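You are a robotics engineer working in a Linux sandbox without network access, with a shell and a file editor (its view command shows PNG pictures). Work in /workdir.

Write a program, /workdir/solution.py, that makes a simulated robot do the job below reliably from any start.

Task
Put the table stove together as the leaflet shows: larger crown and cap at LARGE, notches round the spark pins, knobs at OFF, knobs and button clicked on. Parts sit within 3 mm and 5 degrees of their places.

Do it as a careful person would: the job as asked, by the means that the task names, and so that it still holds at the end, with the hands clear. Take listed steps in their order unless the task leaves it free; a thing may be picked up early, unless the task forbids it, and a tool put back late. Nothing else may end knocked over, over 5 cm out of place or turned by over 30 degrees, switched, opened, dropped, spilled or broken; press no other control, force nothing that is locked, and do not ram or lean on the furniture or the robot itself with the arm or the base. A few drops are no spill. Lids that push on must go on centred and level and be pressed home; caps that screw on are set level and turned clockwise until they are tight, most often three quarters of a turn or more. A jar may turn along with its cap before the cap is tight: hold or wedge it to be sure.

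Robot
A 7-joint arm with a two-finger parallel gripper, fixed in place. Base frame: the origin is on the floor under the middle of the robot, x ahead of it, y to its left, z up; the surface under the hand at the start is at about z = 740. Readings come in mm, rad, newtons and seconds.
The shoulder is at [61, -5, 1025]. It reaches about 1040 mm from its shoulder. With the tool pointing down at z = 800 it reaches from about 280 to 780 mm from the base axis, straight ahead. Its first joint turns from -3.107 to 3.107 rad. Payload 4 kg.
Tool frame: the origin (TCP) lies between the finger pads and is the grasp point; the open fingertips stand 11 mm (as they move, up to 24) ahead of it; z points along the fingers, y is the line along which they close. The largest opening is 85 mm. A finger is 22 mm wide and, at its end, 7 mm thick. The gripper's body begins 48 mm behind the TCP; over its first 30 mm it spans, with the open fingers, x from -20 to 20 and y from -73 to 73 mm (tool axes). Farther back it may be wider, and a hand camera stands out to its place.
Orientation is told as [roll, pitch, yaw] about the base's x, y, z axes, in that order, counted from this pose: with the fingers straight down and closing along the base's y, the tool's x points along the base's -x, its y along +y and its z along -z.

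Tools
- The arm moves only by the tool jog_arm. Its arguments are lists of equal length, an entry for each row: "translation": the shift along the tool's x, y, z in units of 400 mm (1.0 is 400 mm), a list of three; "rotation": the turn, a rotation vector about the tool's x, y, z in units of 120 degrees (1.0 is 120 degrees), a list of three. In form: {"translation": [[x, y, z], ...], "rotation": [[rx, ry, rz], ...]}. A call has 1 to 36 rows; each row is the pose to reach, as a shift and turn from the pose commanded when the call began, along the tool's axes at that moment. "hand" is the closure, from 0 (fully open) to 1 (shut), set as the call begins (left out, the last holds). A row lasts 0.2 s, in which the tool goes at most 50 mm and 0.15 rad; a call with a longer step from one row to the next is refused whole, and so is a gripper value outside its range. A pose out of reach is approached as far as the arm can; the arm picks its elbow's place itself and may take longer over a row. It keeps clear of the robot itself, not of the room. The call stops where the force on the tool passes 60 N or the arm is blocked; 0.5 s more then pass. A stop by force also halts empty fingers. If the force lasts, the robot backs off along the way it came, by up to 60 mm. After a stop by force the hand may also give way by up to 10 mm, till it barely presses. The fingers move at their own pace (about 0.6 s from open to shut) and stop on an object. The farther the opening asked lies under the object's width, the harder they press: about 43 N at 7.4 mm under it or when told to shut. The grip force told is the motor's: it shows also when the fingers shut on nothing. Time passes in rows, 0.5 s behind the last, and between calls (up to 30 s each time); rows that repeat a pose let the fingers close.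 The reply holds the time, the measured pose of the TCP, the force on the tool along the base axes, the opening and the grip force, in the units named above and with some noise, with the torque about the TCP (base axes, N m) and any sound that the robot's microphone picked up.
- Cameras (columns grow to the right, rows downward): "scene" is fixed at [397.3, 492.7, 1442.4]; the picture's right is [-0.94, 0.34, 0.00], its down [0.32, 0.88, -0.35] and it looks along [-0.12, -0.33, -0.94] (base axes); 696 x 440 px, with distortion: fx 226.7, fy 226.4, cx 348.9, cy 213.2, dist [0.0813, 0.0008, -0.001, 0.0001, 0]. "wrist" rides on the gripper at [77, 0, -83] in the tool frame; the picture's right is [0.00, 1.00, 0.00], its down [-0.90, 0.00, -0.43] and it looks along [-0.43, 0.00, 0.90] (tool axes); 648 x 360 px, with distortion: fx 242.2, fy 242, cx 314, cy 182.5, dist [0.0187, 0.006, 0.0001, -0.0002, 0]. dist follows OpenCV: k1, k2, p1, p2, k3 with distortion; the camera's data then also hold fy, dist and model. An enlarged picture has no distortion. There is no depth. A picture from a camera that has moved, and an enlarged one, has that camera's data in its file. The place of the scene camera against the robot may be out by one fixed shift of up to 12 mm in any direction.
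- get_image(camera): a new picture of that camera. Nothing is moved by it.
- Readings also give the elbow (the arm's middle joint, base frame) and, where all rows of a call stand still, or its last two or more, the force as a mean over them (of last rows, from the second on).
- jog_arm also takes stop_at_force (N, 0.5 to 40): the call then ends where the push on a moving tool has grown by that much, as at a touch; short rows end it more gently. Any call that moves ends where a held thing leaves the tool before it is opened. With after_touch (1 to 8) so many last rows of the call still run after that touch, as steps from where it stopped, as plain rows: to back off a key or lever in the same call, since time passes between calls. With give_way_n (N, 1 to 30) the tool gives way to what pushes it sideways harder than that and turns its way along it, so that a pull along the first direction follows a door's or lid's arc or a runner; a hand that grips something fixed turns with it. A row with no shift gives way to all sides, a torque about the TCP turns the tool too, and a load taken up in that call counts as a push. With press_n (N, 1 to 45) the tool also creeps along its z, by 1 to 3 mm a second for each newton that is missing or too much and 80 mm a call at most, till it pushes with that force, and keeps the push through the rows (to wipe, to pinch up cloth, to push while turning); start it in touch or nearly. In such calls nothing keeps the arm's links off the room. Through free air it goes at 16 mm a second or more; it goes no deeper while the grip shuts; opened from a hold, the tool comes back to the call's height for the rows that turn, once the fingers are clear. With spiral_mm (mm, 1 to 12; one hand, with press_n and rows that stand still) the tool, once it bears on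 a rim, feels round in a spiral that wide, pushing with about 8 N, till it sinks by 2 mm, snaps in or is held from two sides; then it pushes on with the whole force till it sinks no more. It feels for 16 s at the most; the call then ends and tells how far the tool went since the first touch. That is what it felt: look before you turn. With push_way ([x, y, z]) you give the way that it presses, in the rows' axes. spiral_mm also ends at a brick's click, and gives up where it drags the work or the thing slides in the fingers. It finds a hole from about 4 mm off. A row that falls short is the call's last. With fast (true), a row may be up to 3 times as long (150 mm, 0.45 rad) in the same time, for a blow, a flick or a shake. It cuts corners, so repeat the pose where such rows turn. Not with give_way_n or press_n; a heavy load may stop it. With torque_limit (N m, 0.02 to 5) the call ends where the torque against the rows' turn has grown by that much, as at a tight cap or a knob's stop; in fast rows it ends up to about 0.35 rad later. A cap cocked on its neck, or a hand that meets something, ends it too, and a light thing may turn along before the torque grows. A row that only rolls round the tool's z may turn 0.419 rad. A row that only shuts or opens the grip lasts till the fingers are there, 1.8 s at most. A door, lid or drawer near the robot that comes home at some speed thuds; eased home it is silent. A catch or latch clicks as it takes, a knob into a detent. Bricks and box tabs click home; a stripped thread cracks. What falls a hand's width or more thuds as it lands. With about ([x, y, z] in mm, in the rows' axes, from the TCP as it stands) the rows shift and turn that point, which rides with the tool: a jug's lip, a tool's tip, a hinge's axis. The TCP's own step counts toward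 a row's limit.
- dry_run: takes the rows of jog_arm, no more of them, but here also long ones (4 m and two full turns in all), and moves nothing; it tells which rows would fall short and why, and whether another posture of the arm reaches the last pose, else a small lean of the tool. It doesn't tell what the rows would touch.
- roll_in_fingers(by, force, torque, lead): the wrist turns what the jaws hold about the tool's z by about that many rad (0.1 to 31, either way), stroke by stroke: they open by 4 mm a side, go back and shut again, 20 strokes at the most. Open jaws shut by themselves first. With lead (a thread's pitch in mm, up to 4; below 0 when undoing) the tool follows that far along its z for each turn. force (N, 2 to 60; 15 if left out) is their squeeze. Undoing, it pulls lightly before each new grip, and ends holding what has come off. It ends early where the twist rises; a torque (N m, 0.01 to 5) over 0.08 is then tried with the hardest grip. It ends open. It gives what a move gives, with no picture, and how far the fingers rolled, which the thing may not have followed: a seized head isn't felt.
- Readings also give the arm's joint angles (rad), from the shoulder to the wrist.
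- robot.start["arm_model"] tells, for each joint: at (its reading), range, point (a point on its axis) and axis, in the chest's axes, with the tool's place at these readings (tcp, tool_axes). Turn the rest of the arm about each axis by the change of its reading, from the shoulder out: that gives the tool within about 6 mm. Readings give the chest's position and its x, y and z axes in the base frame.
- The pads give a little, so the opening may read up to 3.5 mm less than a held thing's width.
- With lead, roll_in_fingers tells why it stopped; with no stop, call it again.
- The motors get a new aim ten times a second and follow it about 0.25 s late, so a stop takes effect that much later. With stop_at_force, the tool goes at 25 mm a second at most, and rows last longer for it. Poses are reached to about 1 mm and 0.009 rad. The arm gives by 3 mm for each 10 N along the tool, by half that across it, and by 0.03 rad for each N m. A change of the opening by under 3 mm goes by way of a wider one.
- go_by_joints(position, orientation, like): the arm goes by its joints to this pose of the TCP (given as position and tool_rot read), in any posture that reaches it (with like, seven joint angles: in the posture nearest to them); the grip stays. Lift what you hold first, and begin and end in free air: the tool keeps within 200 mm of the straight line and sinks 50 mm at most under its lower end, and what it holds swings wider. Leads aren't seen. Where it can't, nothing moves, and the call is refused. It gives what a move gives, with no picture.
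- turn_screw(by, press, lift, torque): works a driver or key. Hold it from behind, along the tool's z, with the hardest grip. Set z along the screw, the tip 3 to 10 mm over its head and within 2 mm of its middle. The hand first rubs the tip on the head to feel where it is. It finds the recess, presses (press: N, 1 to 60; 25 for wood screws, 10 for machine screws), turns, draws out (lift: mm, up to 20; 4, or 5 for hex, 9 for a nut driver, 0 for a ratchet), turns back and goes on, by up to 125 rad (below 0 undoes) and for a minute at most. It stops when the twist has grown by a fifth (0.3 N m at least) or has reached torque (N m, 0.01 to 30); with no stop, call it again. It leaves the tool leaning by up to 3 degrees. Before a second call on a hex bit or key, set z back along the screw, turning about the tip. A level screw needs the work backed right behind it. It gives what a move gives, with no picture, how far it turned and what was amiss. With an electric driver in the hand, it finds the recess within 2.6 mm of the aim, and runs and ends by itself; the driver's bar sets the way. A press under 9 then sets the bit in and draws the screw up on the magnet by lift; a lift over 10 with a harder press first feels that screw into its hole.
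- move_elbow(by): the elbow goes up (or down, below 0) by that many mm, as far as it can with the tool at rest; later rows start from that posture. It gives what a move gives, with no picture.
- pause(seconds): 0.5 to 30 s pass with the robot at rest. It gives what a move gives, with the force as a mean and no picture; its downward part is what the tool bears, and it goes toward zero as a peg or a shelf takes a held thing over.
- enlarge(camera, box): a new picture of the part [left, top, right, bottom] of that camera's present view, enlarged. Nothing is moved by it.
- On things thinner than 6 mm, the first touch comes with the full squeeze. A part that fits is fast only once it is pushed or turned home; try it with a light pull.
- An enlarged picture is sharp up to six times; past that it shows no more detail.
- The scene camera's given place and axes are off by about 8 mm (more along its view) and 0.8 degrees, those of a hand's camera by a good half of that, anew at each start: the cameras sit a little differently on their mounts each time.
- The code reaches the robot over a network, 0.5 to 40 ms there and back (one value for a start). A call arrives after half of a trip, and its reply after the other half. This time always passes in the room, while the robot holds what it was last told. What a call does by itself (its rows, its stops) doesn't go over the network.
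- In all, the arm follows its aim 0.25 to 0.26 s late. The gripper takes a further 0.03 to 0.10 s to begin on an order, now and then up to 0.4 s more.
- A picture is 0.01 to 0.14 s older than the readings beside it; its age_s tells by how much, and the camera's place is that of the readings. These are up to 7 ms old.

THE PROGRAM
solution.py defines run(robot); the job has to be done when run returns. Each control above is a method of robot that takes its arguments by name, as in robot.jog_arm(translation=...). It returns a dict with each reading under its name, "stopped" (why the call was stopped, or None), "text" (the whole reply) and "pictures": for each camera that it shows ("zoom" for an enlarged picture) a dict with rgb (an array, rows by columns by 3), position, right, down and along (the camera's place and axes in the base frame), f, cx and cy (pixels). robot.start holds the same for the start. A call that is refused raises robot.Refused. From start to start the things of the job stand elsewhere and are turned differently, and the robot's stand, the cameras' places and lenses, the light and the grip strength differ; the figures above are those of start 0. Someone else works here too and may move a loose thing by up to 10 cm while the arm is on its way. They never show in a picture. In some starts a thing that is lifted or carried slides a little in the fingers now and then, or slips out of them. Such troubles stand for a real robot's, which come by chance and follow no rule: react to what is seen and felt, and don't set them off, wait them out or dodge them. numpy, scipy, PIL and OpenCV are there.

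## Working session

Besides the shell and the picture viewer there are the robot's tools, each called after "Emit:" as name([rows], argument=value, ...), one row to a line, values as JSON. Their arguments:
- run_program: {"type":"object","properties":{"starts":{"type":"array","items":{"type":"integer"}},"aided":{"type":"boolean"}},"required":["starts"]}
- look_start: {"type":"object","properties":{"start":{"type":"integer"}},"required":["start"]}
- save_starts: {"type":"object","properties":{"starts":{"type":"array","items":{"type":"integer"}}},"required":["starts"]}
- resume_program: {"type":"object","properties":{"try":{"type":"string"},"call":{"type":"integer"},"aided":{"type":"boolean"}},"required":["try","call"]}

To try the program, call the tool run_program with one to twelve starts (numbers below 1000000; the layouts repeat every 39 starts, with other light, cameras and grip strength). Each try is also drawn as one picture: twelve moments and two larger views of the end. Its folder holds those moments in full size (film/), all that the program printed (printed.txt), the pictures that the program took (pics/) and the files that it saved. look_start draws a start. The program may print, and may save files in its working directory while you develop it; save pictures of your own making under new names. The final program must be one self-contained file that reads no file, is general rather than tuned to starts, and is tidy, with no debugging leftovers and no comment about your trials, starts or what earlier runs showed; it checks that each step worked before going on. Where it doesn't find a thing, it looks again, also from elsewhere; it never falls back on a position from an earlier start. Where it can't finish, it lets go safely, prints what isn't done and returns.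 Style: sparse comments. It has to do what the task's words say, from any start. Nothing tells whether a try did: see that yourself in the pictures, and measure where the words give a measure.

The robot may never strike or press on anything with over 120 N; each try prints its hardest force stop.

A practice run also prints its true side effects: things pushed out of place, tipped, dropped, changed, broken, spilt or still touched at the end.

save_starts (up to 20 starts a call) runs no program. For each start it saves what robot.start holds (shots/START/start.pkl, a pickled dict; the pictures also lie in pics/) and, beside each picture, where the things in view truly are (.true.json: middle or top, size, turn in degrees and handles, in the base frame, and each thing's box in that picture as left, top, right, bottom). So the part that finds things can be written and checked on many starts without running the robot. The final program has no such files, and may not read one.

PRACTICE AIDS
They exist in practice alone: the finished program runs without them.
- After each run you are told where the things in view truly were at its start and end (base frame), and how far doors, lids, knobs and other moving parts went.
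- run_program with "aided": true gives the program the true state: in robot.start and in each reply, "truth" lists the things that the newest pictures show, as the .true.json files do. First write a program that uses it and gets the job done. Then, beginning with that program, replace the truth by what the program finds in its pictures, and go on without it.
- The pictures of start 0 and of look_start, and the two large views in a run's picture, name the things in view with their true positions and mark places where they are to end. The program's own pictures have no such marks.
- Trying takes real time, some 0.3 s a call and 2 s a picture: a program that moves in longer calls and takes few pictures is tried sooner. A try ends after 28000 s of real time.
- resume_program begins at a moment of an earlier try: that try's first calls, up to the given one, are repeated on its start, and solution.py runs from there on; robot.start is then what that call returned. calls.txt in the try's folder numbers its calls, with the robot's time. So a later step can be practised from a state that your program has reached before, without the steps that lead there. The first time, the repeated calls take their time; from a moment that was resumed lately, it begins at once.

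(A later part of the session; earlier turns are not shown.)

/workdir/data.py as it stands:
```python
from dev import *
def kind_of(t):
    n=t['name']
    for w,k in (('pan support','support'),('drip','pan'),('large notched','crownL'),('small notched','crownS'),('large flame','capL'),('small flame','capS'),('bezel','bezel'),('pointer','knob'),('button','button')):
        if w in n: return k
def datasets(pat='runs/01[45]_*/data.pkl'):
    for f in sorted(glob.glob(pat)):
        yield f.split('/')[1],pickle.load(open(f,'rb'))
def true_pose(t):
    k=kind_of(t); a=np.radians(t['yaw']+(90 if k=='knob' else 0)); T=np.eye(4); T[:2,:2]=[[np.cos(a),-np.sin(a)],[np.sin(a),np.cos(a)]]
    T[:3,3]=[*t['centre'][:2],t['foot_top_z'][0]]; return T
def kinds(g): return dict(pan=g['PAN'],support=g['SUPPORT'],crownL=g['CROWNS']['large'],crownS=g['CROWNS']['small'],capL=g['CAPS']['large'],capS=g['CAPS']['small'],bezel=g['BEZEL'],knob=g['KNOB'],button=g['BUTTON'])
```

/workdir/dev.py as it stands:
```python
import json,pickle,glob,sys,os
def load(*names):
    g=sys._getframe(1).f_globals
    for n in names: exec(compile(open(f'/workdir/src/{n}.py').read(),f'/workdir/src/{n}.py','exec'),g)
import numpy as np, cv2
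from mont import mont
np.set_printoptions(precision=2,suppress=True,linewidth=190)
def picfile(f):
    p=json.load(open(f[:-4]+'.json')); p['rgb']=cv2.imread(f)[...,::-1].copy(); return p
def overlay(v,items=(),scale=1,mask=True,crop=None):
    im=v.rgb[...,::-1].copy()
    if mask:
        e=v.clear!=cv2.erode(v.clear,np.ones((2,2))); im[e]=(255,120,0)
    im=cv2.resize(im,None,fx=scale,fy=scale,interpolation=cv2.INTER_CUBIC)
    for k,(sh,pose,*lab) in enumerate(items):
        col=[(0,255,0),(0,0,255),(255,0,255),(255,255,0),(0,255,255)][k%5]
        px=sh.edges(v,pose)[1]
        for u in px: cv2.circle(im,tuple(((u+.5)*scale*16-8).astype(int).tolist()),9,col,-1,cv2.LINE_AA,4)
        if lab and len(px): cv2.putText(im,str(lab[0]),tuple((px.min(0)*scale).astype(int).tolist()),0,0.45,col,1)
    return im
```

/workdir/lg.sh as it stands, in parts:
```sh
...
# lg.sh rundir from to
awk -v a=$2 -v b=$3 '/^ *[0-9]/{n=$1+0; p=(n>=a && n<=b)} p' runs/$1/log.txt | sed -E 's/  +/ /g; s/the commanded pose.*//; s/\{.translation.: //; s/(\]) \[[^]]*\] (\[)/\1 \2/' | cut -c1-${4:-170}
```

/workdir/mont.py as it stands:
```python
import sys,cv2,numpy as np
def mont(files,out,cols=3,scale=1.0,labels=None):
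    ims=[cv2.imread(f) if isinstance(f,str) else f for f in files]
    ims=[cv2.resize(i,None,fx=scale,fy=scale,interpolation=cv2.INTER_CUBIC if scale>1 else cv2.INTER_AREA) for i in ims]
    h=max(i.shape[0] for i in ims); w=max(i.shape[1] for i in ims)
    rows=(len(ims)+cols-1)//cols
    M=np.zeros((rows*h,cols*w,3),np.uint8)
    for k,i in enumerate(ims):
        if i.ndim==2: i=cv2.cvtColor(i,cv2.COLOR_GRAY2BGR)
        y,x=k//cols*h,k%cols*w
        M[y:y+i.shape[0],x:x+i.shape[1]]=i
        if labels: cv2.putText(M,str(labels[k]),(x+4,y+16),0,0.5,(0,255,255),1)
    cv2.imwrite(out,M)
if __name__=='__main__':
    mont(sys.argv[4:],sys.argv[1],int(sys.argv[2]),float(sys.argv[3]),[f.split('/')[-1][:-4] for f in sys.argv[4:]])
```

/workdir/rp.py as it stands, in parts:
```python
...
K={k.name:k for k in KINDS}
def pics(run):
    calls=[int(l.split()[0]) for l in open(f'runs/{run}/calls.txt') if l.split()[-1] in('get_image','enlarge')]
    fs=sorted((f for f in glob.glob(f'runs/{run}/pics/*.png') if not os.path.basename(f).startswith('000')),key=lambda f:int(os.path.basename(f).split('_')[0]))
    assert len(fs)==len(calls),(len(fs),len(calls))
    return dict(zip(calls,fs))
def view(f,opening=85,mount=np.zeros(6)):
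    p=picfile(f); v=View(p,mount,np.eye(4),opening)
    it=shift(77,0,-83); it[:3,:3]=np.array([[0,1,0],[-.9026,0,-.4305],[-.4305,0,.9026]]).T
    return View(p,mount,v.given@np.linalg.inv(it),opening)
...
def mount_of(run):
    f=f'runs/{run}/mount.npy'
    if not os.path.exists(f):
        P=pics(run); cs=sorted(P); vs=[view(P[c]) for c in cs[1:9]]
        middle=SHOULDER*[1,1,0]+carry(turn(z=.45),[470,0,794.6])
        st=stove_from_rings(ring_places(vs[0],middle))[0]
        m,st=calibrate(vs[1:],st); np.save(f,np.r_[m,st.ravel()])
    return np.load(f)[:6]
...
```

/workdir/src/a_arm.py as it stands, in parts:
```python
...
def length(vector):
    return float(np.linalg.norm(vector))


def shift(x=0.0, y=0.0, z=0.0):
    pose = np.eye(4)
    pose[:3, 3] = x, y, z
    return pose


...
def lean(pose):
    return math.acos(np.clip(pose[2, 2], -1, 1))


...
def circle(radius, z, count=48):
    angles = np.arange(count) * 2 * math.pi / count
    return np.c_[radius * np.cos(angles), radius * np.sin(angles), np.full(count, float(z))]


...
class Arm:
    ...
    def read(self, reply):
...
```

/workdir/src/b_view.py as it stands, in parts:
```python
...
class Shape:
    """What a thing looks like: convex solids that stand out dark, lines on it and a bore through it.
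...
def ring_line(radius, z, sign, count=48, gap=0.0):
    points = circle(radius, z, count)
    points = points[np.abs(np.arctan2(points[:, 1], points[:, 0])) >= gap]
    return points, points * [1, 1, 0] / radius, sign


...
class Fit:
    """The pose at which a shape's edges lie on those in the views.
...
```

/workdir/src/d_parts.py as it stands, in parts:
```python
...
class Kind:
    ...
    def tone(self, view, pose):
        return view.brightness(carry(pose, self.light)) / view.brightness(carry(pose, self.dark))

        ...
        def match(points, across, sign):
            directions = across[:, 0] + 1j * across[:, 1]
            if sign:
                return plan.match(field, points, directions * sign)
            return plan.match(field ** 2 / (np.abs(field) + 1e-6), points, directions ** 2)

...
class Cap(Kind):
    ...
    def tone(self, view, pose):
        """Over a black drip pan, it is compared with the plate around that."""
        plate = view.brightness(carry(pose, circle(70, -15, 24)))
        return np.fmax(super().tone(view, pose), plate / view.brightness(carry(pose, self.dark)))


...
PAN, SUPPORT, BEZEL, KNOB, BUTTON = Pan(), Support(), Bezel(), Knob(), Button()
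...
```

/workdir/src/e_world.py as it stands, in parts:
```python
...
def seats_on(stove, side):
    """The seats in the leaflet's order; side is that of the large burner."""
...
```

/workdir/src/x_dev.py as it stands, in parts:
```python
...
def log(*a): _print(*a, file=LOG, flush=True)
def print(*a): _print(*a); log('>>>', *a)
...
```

View /workdir/v/m1.png

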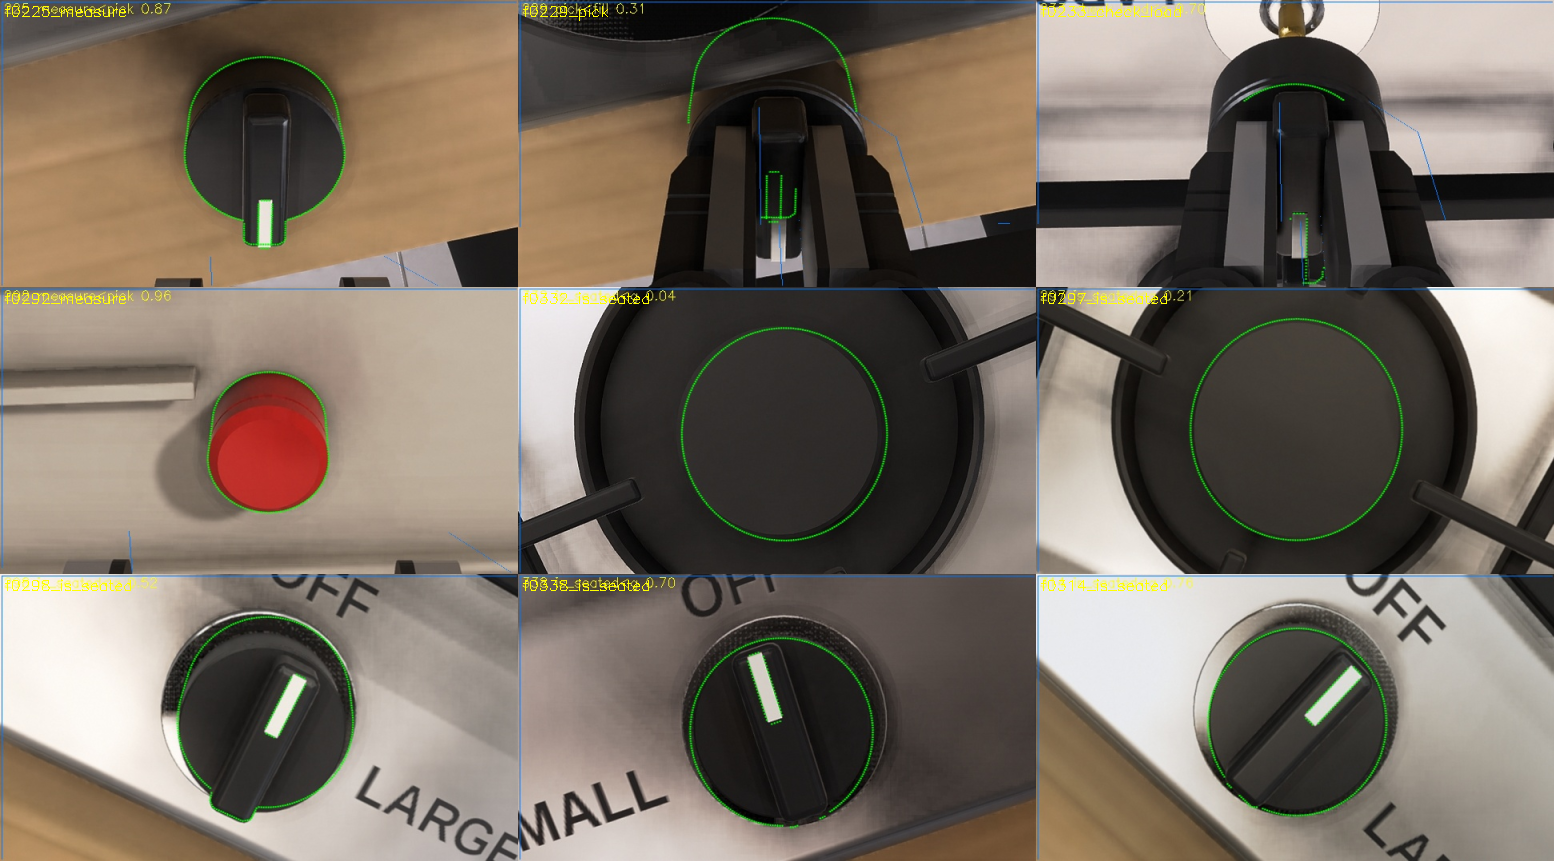

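```bash
cd /workdir; cat > t34.py <<'E'
from rp import *
P=pics('024_start59')
import sys
for c in sorted(P):
    if 279<c<300: print(c,P[c])
E
python3 t34.py; ls runs/024_start59 | head -30
```

```text
281 runs/024_start59/pics/321_wrist.png
282 runs/024_start59/pics/322_zoom.png
284 runs/024_start59/pics/324_zoom.png
286 runs/024_start59/pics/326_zoom.png
289 runs/024_start59/pics/329_zoom.png
292 runs/024_start59/pics/332_zoom.png
296 runs/024_start59/pics/337_wrist.png
298 runs/024_start59/pics/339_zoom.png
calls.txt
f0020_recognise.jpg
f0021_recognise.jpg
f0022_recognise.jpg
f0023_recognise.jpg
f0024_recognise.jpg
f0027_recognise.jpg
f0028_recognise.jpg
f0031_recognise.jpg
f0032_recognise.jpg
f0035_recognise.jpg
f0036_recognise.jpg
f0039_recognise.jpg
f0040_recognise.jpg
f0041_recognise.jpg
f0043_recognise.jpg
f0046_measure.jpg
f0050_pick.jpg
f0053_check_load.jpg
f0058_is_seated.jpg
f0061_recognise.jpg
f0064_measure.jpg
f0068_pick.jpg
f0071_check_load.jpg
f0076_is_seated.jpg
f0079_recognise.jpg
f0083_measure.jpg
f0087_pick.jpg
f0090_check_load.jpg
f0095_is_seated.jpg
```

```bash
cd /workdir; python3 mont.py v/m1.png 2 1.2 runs/024_start59/pics/321_wrist.png runs/024_start59/pics/337_wrist.png runs/024_start59/pics/324_zoom.png runs/024_start59/pics/326_zoom.png; python3 - <<'E'
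import json,glob
f=sorted(glob.glob('/workdir/shots/20/pics/*scene*.true.json'))[0]
for t in json.load(open(f)) if isinstance(json.load(open(f)),list) else json.load(open(f))['things']: print({k:t[k] for k in t if k in('name','centre','size','yaw')})
E
```

```text
{'name': 'table stove', 'centre': [413.0, 315.0, 780.0], 'size': [440.0, 280.0, 80.0], 'yaw': -47.0}
{'name': 'drip pan', 'centre': [34.0, 546.0, 751.0], 'size': [112.0, 112.0, 14.0], 'yaw': -44.0}
{'name': 'large notched crown', 'centre': [319.0, 709.0, 750.0], 'size': [56.0, 56.0, 20.0], 'yaw': -30.0}
{'name': 'large flame cap', 'centre': [223.0, 544.0, 750.0], 'size': [60.0, 60.0, 12.0], 'yaw': -45.0}
{'name': 'square pan support', 'centre': [151.0, 684.0, 767.0], 'size': [172.0, 172.0, 47.0], 'yaw': -45.0}
{'name': 'knob bezel', 'centre': [166.0, 477.0, 753.0], 'size': [39.0, 41.0, 5.0], 'yaw': -45.0}
{'name': 'drip pan', 'centre': [668.0, -92.0, 751.0], 'size': [112.0, 112.0, 14.0], 'yaw': -45.0}
{'name': 'small notched crown', 'centre': [761.0, 276.0, 750.0], 'size': [48.0, 48.0, 20.0], 'yaw': 101.0}
{'name': 'small flame cap', 'centre': [639.0, 123.0, 750.0], 'size': [52.0, 52.0, 12.0], 'yaw': -45.0}
{'name': 'square pan support', 'centre': [779.0, 51.0, 767.0], 'size': [172.0, 172.0, 47.0], 'yaw': -45.0}
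{'name': 'knob bezel', 'centre': [572.0, 66.0, 753.0], 'size': [39.0, 41.0, 5.0], 'yaw': -45.0}
{'name': 'pointer knob', 'centre': [118.0, 429.0, 756.0], 'size': [33.0, 33.0, 25.0], 'yaw': -75.0}
{'name': 'pointer knob', 'centre': [509.0, 12.0, 756.0], 'size': [33.0, 33.0, 25.0], 'yaw': 20.0}
{'name': 'spark button', 'centre': [567.0, -22.0, 751.0], 'size': [18.0, 18.0, 14.0], 'yaw': 26.0}
{'name': 'stove leaflet', 'centre': [591.0, 511.0, 873.0], 'size': [420.0, 193.0, 265.0], 'yaw': -46.0}
{'name': 'small burner tray', 'centre': [688.0, 34.0, 745.0], 'size': [300.0, 350.0, 11.0], 'yaw': -45.0}
```

View /workdir/v/m1.png

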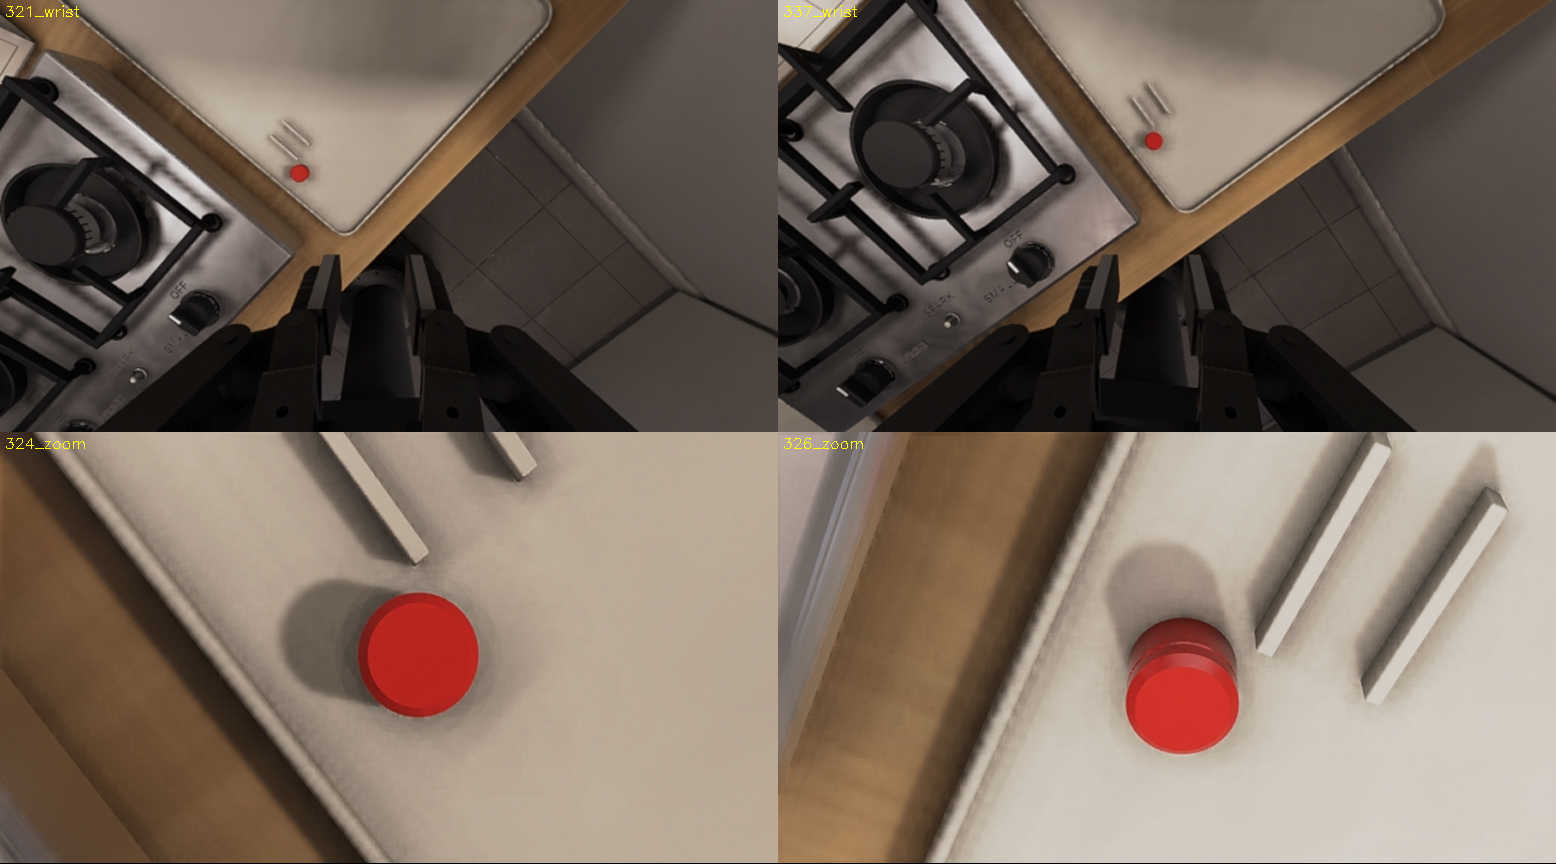

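```bash
cd /workdir; cat data.py; cat > t35.py <<'E'
from rp import *
import pickle
# collect all is_seated views with seat poses
out=[]
for d in sorted(glob.glob('runs/02[2-4]_start*')):
    run=os.path.basename(d)
    try: P=pics(run); m=mount_of(run)
    except Exception as e: print(run,e); continue
    st=np.load(f'runs/{run}/mount.npy')[6:].reshape(4,4)
    L=open(d+'/log.txt').read().split('\n'); op=85; seen=set()
    for i,l in enumerate(L):
        mm=re.match(r' +\d+ jog .*\] \[.*\] \[.*?\] (\S+) (\S+)',l)
        if mm:
            try: op=float(mm[1])
            except: pass
        mm=re.match(r'(\d+) is_seated\S* (.*) score (\S+) .*\] \[(.*)\] lean (\S+) TRUE d=\[(.*)\] yaw (\S+) tilt (\S+)',l)
        if mm and int(mm[1]) not in seen:
            c=int(mm[1]); seen.add(c); name=mm[2]; pos=np.array(mm[4].split(),float)
            seats=[s for side in (1,-1) for s in seats_on(st,side) if s.kind.name==name]
            seat=min(seats,key=lambda s:length(s.place-pos))
            insp='jog' in L[i-1] and not any('hand' in x for x in L[i-2:i])
            out.append(dict(run=run,call=c,name=name,f=P[c],op=op,mount=m,seat=seat.pose,insp=insp,tilt=mm[8]))
pickle.dump(out,open('v/seats.pkl','wb')); 
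import collections; print(collections.Counter((o['name'],o['insp']) for o in out))
E
python3 t35.py
```

```text
from dev import *
def kind_of(t):
    n=t['name']
    for w,k in (('pan support','support'),('drip','pan'),('large notched','crownL'),('small notched','crownS'),('large flame','capL'),('small flame','capS'),('bezel','bezel'),('pointer','knob'),('button','button')):
        if w in n: return k
def datasets(pat='runs/01[45]_*/data.pkl'):
    for f in sorted(glob.glob(pat)):
        yield f.split('/')[1],pickle.load(open(f,'rb'))
def true_pose(t):
    k=kind_of(t); a=np.radians(t['yaw']+(90 if k=='knob' else 0)); T=np.eye(4); T[:2,:2]=[[np.cos(a),-np.sin(a)],[np.sin(a),np.cos(a)]]
    T[:3,3]=[*t['centre'][:2],t['foot_top_z'][0]]; return T
def kinds(g): return dict(pan=g['PAN'],support=g['SUPPORT'],crownL=g['CROWNS']['large'],crownS=g['CROWNS']['small'],capL=g['CAPS']['large'],capS=g['CAPS']['small'],bezel=g['BEZEL'],knob=g['KNOB'],button=g['BUTTON'])
Counter({('knob', False): 42, ('drip pan', False): 37, ('knob bezel', False): 35, ('pan support', False): 34, ('pan support', True): 28, ('knob', True): 28, ('small crown', False): 19, ('spark button', False): 19, ('large crown', False): 19, ('small cap', False): 17, ('large cap', False): 17, ('large cap', True): 14, ('small cap', True): 14, ('spark button', True): 14})
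```

```bash
cd /workdir; cat > t36.py <<'E'
from rp import *
import pickle,sys
out=pickle.load(open('v/seats.pkl','rb'))
def faint(view):
    return view
for o in out:
    k=K[o['name']]
    if 'cap' not in k.name: continue
    v=view(o['f'],o['op'],o['mount']); r=k.radius
    shapes=[k.shape, Shape(lines=[ring_line(r-0.7,11,0,72)]), Shape(lines=[ring_line(r-0.7,11,0,72)],colour=(1,1,1,0))]
    s=''
    for sh in shapes:
        f=Fit(sh,o['seat'],[v],[1.5,1.5,0,0,0,0],3)
        bad=max(Fit(sh,o['seat']@shift(*d),[v],[1.5,1.5,0,0,0,0],3).score for d in circle(7,0,6))
        s+=f' | {f.score:.2f} {f.change[:2].round(1)} bad {bad:.2f}'
    print(o['run'],o['call'],k.name,o['insp'],s)
E
python3 t36.py
```

```text
022_start10 193 small cap False  | 0.79 [ 0.7 -0.2] bad 0.78 | 0.38 [0.7 0. ] bad 0.41 | 0.38 [1.  0.7] bad 0.41
022_start5 184 small cap False  | 0.61 [-0.9  0.7] bad 0.61 | 0.39 [-0.3  0.5] bad 0.46 | 0.42 [-0.3  0.5] bad 0.50
022_start9 134 large cap False  | 0.50 [0.7 0.6] bad 0.20 | 0.76 [1.4 1. ] bad 0.25 | 0.76 [1.4 0.9] bad 0.26
023_start12 165 large cap False  | 0.58 [-1.   0.8] bad 0.13 | 0.65 [-0.1  1. ] bad 0.20 | 0.61 [-0.1  1. ] bad 0.24
023_start12 370 large cap True  | 0.39 [-0.9  1.1] bad 0.39 | 0.58 [-0.7  0.6] bad 0.59 | 0.64 [-0.8  0.5] bad 0.64
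023_start12 372 small cap True  | 0.38 [ 1.  -0.3] bad 0.38 | 0.60 [ 0.5 -0.7] bad 0.60 | 0.64 [ 0.5 -0.6] bad 0.64
023_start13 133 large cap False  | 0.58 [0.2 1.2] bad 0.58 | 0.57 [1.1 1.5] bad 0.56 | 0.58 [1.2 1.4] bad 0.56
023_start13 182 small cap False  | 0.59 [ 0.3 -0.6] bad 0.33 | 0.62 [-0.5 -0.8] bad 0.50 | 0.56 [-0.6 -1.1] bad 0.53
023_start13 525 large cap True  | 0.22 [0.2 1.3] bad 0.04 | 0.56 [0.7 1. ] bad 0.56 | 0.58 [0.7 1.1] bad 0.55
023_start13 527 small cap True  | 0.32 [-0.  -0.3] bad 0.32 | 0.60 [0.3 0.2] bad 0.61 | 0.60 [0.3 0.2] bad 0.61
023_start14 277 large cap False  | 0.48 [0.4 0.7] bad 0.48 | 0.71 [0.3 1.6] bad 0.72 | 0.77 [0.3 1.6] bad 0.80
023_start14 295 small cap False  | 0.39 [-0.6  1.9] bad 0.38 | 0.55 [-1.2  1.4] bad 0.33 | 0.58 [-1.2  1.4] bad 0.35
023_start16 211 large cap False  | 0.39 [0.5 1.3] bad 0.16 | 0.36 [0.2 1.4] bad 0.40 | 0.39 [0.1 1.3] bad 0.27
023_start16 228 small cap False  | 0.66 [ 1.4 -0.7] bad 0.66 | 0.49 [ 1.1 -1.5] bad 0.50 | 0.55 [ 1.2 -1.5] bad 0.41
024_start39 136 large cap False  | 0.53 [0.6 1. ] bad 0.53 | 0.67 [1.5 0.8] bad 0.65 | 0.68 [1.5 0.8] bad 0.68
024_start39 153 small cap False  | 0.39 [ 0.6 -0.5] bad 0.38 | 0.50 [ 0.5 -1.2] bad 0.40 | 0.62 [ 0.5 -1.2] bad 0.39
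024_start39 297 large cap True  | 0.20 [0.7 0.9] bad 0.03 | 0.50 [1.3 0.5] bad 0.53 | 0.52 [1.3 0.5] bad 0.52
024_start39 299 small cap True  | 0.49 [ 0.6 -0.4] bad 0.49 | 0.47 [1.2 0. ] bad 0.51 | 0.49 [ 1.3 -0. ] bad 0.60
024_start44 131 large cap False  | 0.56 [-1.9  0.2] bad 0.55 | 0.78 [-0.9  0.1] bad 0.33 | 0.76 [-0.9  0.1] bad 0.37
024_start44 148 small cap False  | 0.47 [0.5 0.1] bad 0.18 | 0.67 [-0.2  0.5] bad 0.34 | 0.73 [-0.2  0.5] bad 0.36
024_start44 290 large cap True  | 0.22 [-1.6  0.4] bad 0.04 | 0.43 [-1.4 -0.1] bad 0.49 | 0.53 [-1.4 -0.1] bad 0.54
024_start44 292 small cap True  | 0.31 [0.6 0.4] bad 0.31 | 0.61 [0.1 0.7] bad 0.61 | 0.64 [0.1 0.8] bad 0.64
024_start46 130 large cap False  | 0.44 [-0.5  1.3] bad 0.16 | 0.50 [0.4 1.4] bad 0.52 | 0.50 [0.5 1.4] bad 0.57
024_start46 147 small cap False  | 0.60 [-0.  0.] bad 0.60 | 0.63 [-0.8 -0.4] bad 0.63 | 0.67 [-0.8 -0.4] bad 0.67
024_start46 399 large cap True  | 0.28 [-0.7  1.5] bad 0.27 | 0.58 [-0.3  1. ] bad 0.62 | 0.65 [-0.3  1. ] bad 0.61
024_start46 401 small cap True  | 0.41 [-0.9 -0.1] bad 0.41 | 0.60 [-0.2 -0.3] bad 0.60 | 0.64 [-0.2 -0.3] bad 0.63
024_start48 137 large cap False  | 0.57 [-0.4 -0.4] bad 0.57 | 0.58 [0.1 0.1] bad 0.38 | 0.60 [0.1 0.1] bad 0.42
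024_start48 155 small cap False  | 0.48 [0.9 0.5] bad 0.48 | 0.44 [1.1 1.4] bad 0.40 | 0.46 [1.1 1.4] bad 0.42
024_start48 310 large cap True  | 0.69 [-0.3 -0.4] bad 0.69 | 0.61 [-0.1 -1. ] bad 0.64 | 0.61 [-0.1 -1. ] bad 0.63
024_start48 312 small cap True  | 0.68 [0.8 0.6] bad 0.68 | 0.67 [0.6 0.1] bad 0.61 | 0.65 [0.6 0. ] bad 0.64
024_start49 134 large cap False  | 0.68 [ 0.2 -0.3] bad 0.67 | 0.72 [ 1.1 -0.2] bad 0.23 | 0.72 [ 1.1 -0.2] bad 0.26
024_start49 152 small cap False  | 0.74 [-1.2 -0.8] bad 0.75 | 0.60 [-1.7 -0.7] bad 0.62 | 0.61 [-1.7 -0.7] bad 0.63
024_start49 306 large cap True  | 0.51 [-0.3  1.3] bad 0.51 | 0.57 [-0.   0.8] bad 0.59 | 0.60 [0.  0.8] bad 0.59
024_start49 308 small cap True  | 0.92 [-1.1 -0.6] bad 0.92 | 0.51 [-1.1  0.3] bad 0.51 | 0.50 [-1.1  0.3] bad 0.51
024_start50 173 large cap False  | 0.59 [-0.  -1.4] bad 0.59 | 0.57 [ 0.6 -1.1] bad 0.41 | 0.49 [ 0.7 -1.2] bad 0.45
024_start50 190 small cap False  | 0.63 [-0.3  0.3] bad 0.62 | 0.68 [-1.2  0.4] bad 0.68 | 0.68 [-1.2  0.4] bad 0.70
024_start50 330 large cap True  | 0.31 [-0.2 -1.3] bad 0.31 | 0.51 [-0.2 -0.5] bad 0.54 | 0.51 [-0.2 -0.5] bad 0.54
024_start50 332 small cap True  | 0.04 [-0.3 -0.7] bad 0.09 | 0.65 [-1.5  0.9] bad 0.65 | 0.64 [-1.6  0.9] bad 0.68
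024_start53 134 large cap False  | 0.51 [-0.4  0.8] bad 0.52 | 0.72 [0.5 0.3] bad 0.74 | 0.72 [0.4 0.3] bad 0.30
024_start53 151 small cap False  | 0.48 [1.1 0.8] bad 0.49 | 0.57 [0.4 0.5] bad 0.39 | 0.66 [0.4 0.5] bad 0.40
024_start53 288 large cap True  | 0.23 [-0.  1.] bad 0.04 | 0.59 [0.3 0.5] bad 0.63 | 0.62 [0.4 0.5] bad 0.62
024_start53 290 small cap True  | 0.37 [0.9 1.3] bad 0.37 | 0.58 [0.7 0.7] bad 0.62 | 0.58 [0.7 0.7] bad 0.64
024_start56 129 large cap False  | 0.53 [0.4 0.6] bad 0.16 | 0.69 [1.3 0.7] bad 0.69 | 0.75 [1.3 0.6] bad 0.77
024_start56 146 small cap False  | 0.58 [-0.1 -0.4] bad 0.59 | 0.54 [-0.9 -0.5] bad 0.55 | 0.60 [-0.9 -0.5] bad 0.60
024_start56 288 large cap True  | 0.32 [0.4 0.4] bad 0.32 | 0.55 [ 0.7 -0.1] bad 0.56 | 0.57 [ 0.7 -0.1] bad 0.58
024_start56 290 small cap True  | 0.30 [-0.4 -0.3] bad 0.04 | 0.61 [-0.  -0.8] bad 0.62 | 0.57 [-0.  -0.9] bad 0.63
024_start57 135 large cap False  | 0.46 [-0.3  0.9] bad 0.45 | 0.52 [0.3 1.7] bad 0.19 | 0.54 [0.4 1.6] bad 0.26
024_start57 153 small cap False  | 0.60 [0.7 0.7] bad 0.60 | 0.51 [0.1 0.8] bad 0.42 | 0.56 [0.1 0.8] bad 0.43
024_start57 291 large cap True  | 0.35 [-0.6  1. ] bad 0.35 | 0.59 [-0.3  1.5] bad 0.60 | 0.58 [-0.1  1.2] bad 0.64
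024_start57 293 small cap True  | 0.41 [0.6 0.9] bad 0.41 | 0.53 [0.6 1.4] bad 0.58 | 0.62 [0.6 1.5] bad 0.65
024_start58 126 large cap False  | 0.50 [0.7 0.6] bad 0.51 | 0.63 [1.5 0.7] bad 0.18 | 0.65 [1.5 0.7] bad 0.25
024_start58 143 small cap False  | 0.45 [-0.4 -0.4] bad 0.46 | 0.67 [-1.3 -0.3] bad 0.67 | 0.70 [-1.3 -0.3] bad 0.70
024_start58 304 large cap True  | 0.42 [0.7 0.8] bad 0.42 | 0.54 [0.8 0.2] bad 0.57 | 0.51 [0.8 0.2] bad 0.57
024_start58 306 small cap True  | 0.21 [-0.4 -0.7] bad 0.07 | 0.60 [ 0.2 -0.8] bad 0.55 | 0.49 [ 0.2 -1.1] bad 0.55
024_start59 130 large cap False  | 0.60 [-0.9 -1.1] bad 0.60 | 0.75 [-0.  -0.9] bad 0.73 | 0.74 [ 0.  -0.9] bad 0.67
024_start59 148 small cap False  | 0.53 [-1.2  1.1] bad 0.53 | 0.52 [-1.   0.4] bad 0.42 | 0.53 [-1.   0.4] bad 0.43
024_start59 328 large cap True  | 0.61 [-0.1 -1.2] bad 0.61 | 0.63 [-0.1 -1.8] bad 0.65 | 0.66 [-0.2 -1.8] bad 0.67
024_start59 330 small cap True  | 0.51 [-1.3  1.2] bad 0.51 | 0.58 [-0.6  1. ] bad 0.60 | 0.60 [-0.6  1. ] bad 0.60
024_start60 131 large cap False  | 0.56 [ 1. -1.] bad 0.56 | 0.65 [ 1.8 -0.7] bad 0.65 | 0.69 [ 1.8 -0.7] bad 0.69
024_start60 148 small cap False  | 0.56 [-1.3 -0.4] bad 0.29 | 0.53 [-2. -0.] bad 0.52 | 0.60 [-2. -0.] bad 0.55
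024_start60 361 large cap True  | 0.39 [ 1.  -1.1] bad 0.04 | 0.53 [ 1.1 -1.6] bad 0.54 | 0.59 [ 1.1 -1.6] bad 0.61
024_start60 363 small cap True  | 0.52 [-1.5 -0.2] bad 0.52 | 0.54 [-1.3  0.5] bad 0.57 | 0.55 [-1.3  0.5] bad 0.62
```

```bash
cd /workdir; cat > t36.py <<'E'
from rp import *
import pickle,sys,collections
out=pickle.load(open('v/seats.pkl','rb'))
R=collections.defaultdict(list)
for o in out:
    k=K[o['name']]
    v=view(o['f'],o['op'],o['mount']); r=k.radius
    sh=k.shape
    if 'cap' in k.name: sh=Shape(lines=[ring_line(r-0.7,11,0,72)])
    if k is KNOB: sh=Shape(lines=k.shape.lines)
    spin=0.1*bool(k.period)
    level,free=(Fit(sh,o['seat'],[v],[1.5,1.5,2*q,.03*q,.03*q,spin],3) for q in (0,1))
    row=[level.score,length(level.change[:2]),abs(np.degrees(level.change[5])),k.tone(v,level.pose),free.score-level.score,np.degrees(lean(free.pose)),free.change[2]]
    R[k.name,o['insp']].append(row)
    if k is KNOB and (row[2]>2 or row[1]>1.8) or row[4]>0.12 or row[1]>2.2: print(o['run'],o['call'],k.name,np.round(row,2))
for k,a in sorted(R.items()):
    a=np.array(a); print(k,len(a),'min',a.min(0).round(2),'\n      max',a.max(0).round(2))
E
python3 t36.py
```

```text
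022_start10 193 small cap [0.38 0.72 0.   2.94 0.43 6.3  0.95]
022_start5 184 small cap [0.39 0.62 0.   4.86 0.33 4.75 3.74]
022_start5 223 pan support [0.6  0.85 0.07 3.78 0.2  0.05 1.06]
022_start7 290 knob bezel [0.73 0.5  0.   1.   0.14 0.41 1.64]
022_start7 363 knob [0.2  3.97 3.05 0.98 0.01 1.8  0.09]
023_start12 256 knob bezel [0.75 0.85 0.   1.   0.13 0.78 1.45]
023_start12 370 large cap [ 0.58  0.9   0.    4.    0.37  0.49 -3.03]
023_start13 133 large cap [0.57 1.86 0.   4.48 0.17 3.37 3.86]
023_start13 314 knob bezel [0.77 0.71 0.   1.   0.13 0.66 0.96]
023_start13 525 large cap [ 0.56  1.26  0.    3.86  0.32  0.9  -2.99]
023_start14 295 small cap [0.55 1.87 0.   4.07 0.16 7.72 0.93]
023_start16 211 large cap [0.36 1.37 0.   4.22 0.61 0.52 2.07]
023_start16 228 small cap [0.49 1.85 0.   3.75 0.19 5.37 2.86]
024_start39 153 small cap [0.5  1.3  0.   2.59 0.29 5.81 2.43]
024_start39 297 large cap [0.5  1.43 0.   3.32 0.15 0.29 1.06]
024_start39 299 small cap [0.47 1.24 0.   2.68 0.17 0.73 1.5 ]
024_start44 290 large cap [ 0.43  1.41  0.    3.12  0.57  0.32 -2.76]
024_start44 292 small cap [ 0.61  0.73  0.    2.82  0.31  0.25 -3.36]
024_start46 130 large cap [ 0.5   1.49  0.    4.26  0.25  0.69 -1.8 ]
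024_start46 147 small cap [0.63 0.91 0.   4.43 0.17 4.61 4.39]
024_start46 242 knob [1.   0.6  4.08 3.36 0.   0.34 0.11]
024_start46 399 large cap [ 0.58  1.08  0.    3.57  0.38  0.28 -3.23]
024_start46 401 small cap [ 0.6   0.36  0.    3.42  0.33  0.29 -3.51]
024_start48 137 large cap [ 0.58  0.13  0.    3.05  0.35  0.77 -1.71]
024_start48 155 small cap [ 0.44  1.74  0.    2.45  0.21  4.5  -1.32]
024_start48 245 knob bezel [0.75 0.93 0.   1.   0.15 0.66 1.09]
024_start48 310 large cap [ 0.61  1.05  0.    3.05  0.39  0.33 -3.05]
024_start48 312 small cap [ 0.67  0.6   0.    2.96  0.33  0.94 -3.71]
024_start49 152 small cap [0.6  1.8  0.   3.08 0.23 6.43 1.27]
024_start49 306 large cap [ 0.57  0.79  0.    3.38  0.43  0.67 -2.77]
024_start49 308 small cap [0.51 1.11 0.   3.   0.18 1.13 1.38]
024_start50 173 large cap [0.57 1.26 0.   3.94 0.2  3.35 2.83]
024_start50 330 large cap [0.51 0.57 0.   3.09 0.14 0.84 0.85]
024_start53 134 large cap [ 0.72  0.58  0.    4.78  0.14  1.13 -1.62]
024_start53 151 small cap [0.57 0.63 0.   3.75 0.2  4.26 4.36]
024_start53 288 large cap [ 0.59  0.63  0.    3.09  0.32  0.37 -3.18]
024_start56 146 small cap [0.54 1.04 0.   4.11 0.28 4.46 4.55]
024_start56 288 large cap [ 0.55  0.68  0.    3.75  0.33  0.33 -3.02]
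024_start56 290 small cap [ 0.61  0.83  0.    3.52  0.21  0.69 -3.5 ]
024_start57 135 large cap [0.52 1.7  0.   3.68 0.16 3.05 3.62]
024_start57 153 small cap [ 0.51  0.83  0.    3.01  0.32  0.64 -2.53]
024_start57 291 large cap [ 0.59  1.55  0.    3.36  0.38  0.25 -3.33]
024_start57 293 small cap [ 0.53  1.55  0.    2.7   0.39  0.74 -3.94]
024_start58 304 large cap [ 0.54  0.79  0.    3.57  0.45  0.05 -2.85]
024_start58 306 small cap [ 0.6   0.87  0.    3.31  0.4   0.32 -3.42]
024_start59 130 large cap [ 0.75  0.88  0.    2.36  0.16  0.98 -1.55]
024_start59 148 small cap [0.52 1.08 0.   2.82 0.25 6.23 2.41]
024_start59 328 large cap [ 0.63  1.79  0.    3.82  0.37  1.06 -3.33]
024_start60 148 small cap [0.53 2.02 0.   4.31 0.21 5.24 3.  ]
024_start60 223 knob bezel [0.78 1.14 0.   1.   0.14 0.13 1.7 ]
024_start60 361 large cap [ 0.53  1.95  0.    3.37  0.47  0.87 -2.92]
024_start60 363 small cap [0.54 1.4  0.   2.9  0.13 0.45 1.05]
('drip pan', False) 37 min [ 0.67  0.18  0.    1.7  -0.1   0.01 -0.2 ] 
      max [0.84 1.39 0.   2.98 0.08 2.64 1.32]
('knob', False) 42 min [ 0.2   0.02  0.03  0.98  0.    0.03 -0.51] 
      max [1.   3.97 4.08 6.33 0.01 1.8  0.98]
('knob', True) 28 min [ 1.    0.06  0.01  3.15  0.    0.02 -0.8 ] 
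      max [1.   0.53 0.62 6.1  0.   0.46 0.68]
('knob bezel', False) 35 min [ 0.71  0.07  0.    1.   -0.05  0.07 -0.58] 
      max [0.9  1.17 0.   1.   0.15 4.99 1.84]
('large cap', False) 17 min [ 0.36  0.13  0.    2.36 -0.12  0.52 -1.8 ] 
      max [0.78 1.9  0.   5.29 0.61 5.83 4.21]
('large cap', True) 14 min [ 0.43  0.57  0.    3.05  0.14  0.05 -3.33] 
      max [0.63 1.95 0.   4.   0.57 1.06 1.06]
('large crown', False) 19 min [ 0.91  0.18  0.    2.6  -0.    0.02 -0.59] 
      max [0.99 0.97 0.73 3.92 0.05 0.13 0.41]
('pan support', False) 34 min [ 0.6   0.25  0.01  2.63 -0.02  0.01 -0.55] 
      max [0.92 1.37 0.29 5.13 0.2  0.11 1.06]
('pan support', True) 28 min [ 0.77  0.08  0.    3.28 -0.01  0.01 -0.23] 
      max [0.88 1.69 0.29 4.51 0.01 0.26 0.36]
('small cap', False) 17 min [ 0.38  0.55  0.    2.45  0.02  0.64 -2.53] 
      max [0.68 2.02 0.   4.86 0.43 7.72 4.55]
('small cap', True) 14 min [ 0.47  0.36  0.    2.64 -0.05  0.19 -3.94] 
      max [0.67 1.79 0.   3.52 0.4  1.13 3.62]
('small crown', False) 19 min [ 0.9   0.24  0.    2.15 -0.01  0.02 -0.59] 
      max [1.   1.11 1.29 4.17 0.03 0.11 0.3 ]
('spark button', False) 19 min [ 0.92  0.03  0.    2.54 -0.01  0.04 -0.88] 
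      max [1.   0.95 0.   4.   0.01 0.73 0.13]
('spark button', True) 14 min [ 0.89  0.02  0.    3.25 -0.01  0.02 -0.82] 
      max [1.   1.11 0.   4.11 0.11 0.47 0.24]
```

```bash
cd /workdir; for s in 48 50; do grep -B6 -A4 ">>> Trying" runs/024_start$s/log.txt | grep -v "<" | sed -E 's/  +/ /g; s/the commanded pose.*//; s/\{.translation.: //; s/(\]) \[[^]]*\] (\[)/\1 \2/' | cut -c1-200; echo; done
```

```text
 164 jog 4, 'hand': 1.0} [120.3 764.9 796.6] [-0.2 -1.1 0.6] 47.9 40.4 
 166 jog 3} [119.7 765.8 828. ] [-0.1 0.2 -0.5] 0.3 32.3 
>>> Trying again: the pan support slipped out of the fingers.
 167 jog 9} [120.1 766.1 827.5] [ 0.5 -1.2 0.5] 0.3 33.7 stopped in row 1: the held thing left the tool; the commande
>>> Trying again: the arm was stopped on its way: stopped in row 1: the held thing left the tool; 
 168 jog 9} [114.9 704.3 958.8] [-0.7 0.2 -0.1] 0.3 33.3 
>>> search pan support level
 171 jog 3} [ 82.9 733.7 962.1] [ 0.5 0.5 -0.1] 0.3 32.8 

 69 jog 4, 'hand': 1.0} [ 400. -496.3 775.3] [-0.3 -1.1 2.8] 3.6 34.0 
 71 jog 2} [ 399.8 -496.1 804.2] [0.5 0.3 0.7] 0.1 30.1 stopped in row 2: the held thing left the tool; the commande
>>> Trying again: the drip pan slipped out of the fingers.
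 72 jog 7} [ 400.2 -497.6 806.7] [-1. -0.5 2.7] 0.1 30.8 stopped in row 1: the held thing left the tool; the commande
>>> Trying again: the arm was stopped on its way: stopped in row 1: the held thing left the tool; 
 73 jog 7} [ 364.4 -444.1 957.6] [ 1. 0.2 -0.3] 0.1 30.0 
>>> search drip pan level
 76 jog 3} [ 332.5 -480.8 904.5] [-0.6 -0.1 -0.5] 0.1 30.0 
--
 138 jog 3} [493.5 227.5 798.6] [-0.5 -1.1 -1.4] 59.5 38.3 
 139 jog 9} [473.1 44.3 880.2] [ 0.6 0.1 -0.1] 0.0 30.6 stopped in row 9: the held thing left the tool; the commande
>>> Trying again: the arm was stopped on its way: stopped in row 9: the held thing left the tool; 
 140 jog 9} [ 446.7 41.7 1016.9] [0.5 0.5 0.3] 0.0 30.5 
142 stray1 large cap score 0.00 sight 1.00 swell -0.0 [-0.6 0.3 0.3 0.1 -1.3 0.5] [473.5 42.4 834.3] lean 178.7 TRUE d=[-16.5 -83.5 27.7] yaw -0 tilt 0
143 stray1 large cap score 0.88 sight 1.00 swell -0.0 [-0.1 -0.3 -0.3 -1.3 0.4 -0.2] [489.3 126.9 794.1] lean 1.6 TRUE d=[-0.7 0.7 -1.3] yaw -0 tilt 0
144 stray1 large cap score 0.31 sight 1.00 swell 0.1 [ 0.3 -0. 0.3 -0. -0.1 0.8] [419.6 196.6 773.3] lean 41.4 TRUE d=[-73.4 68.5 -23.5] yaw 0 tilt 0
```

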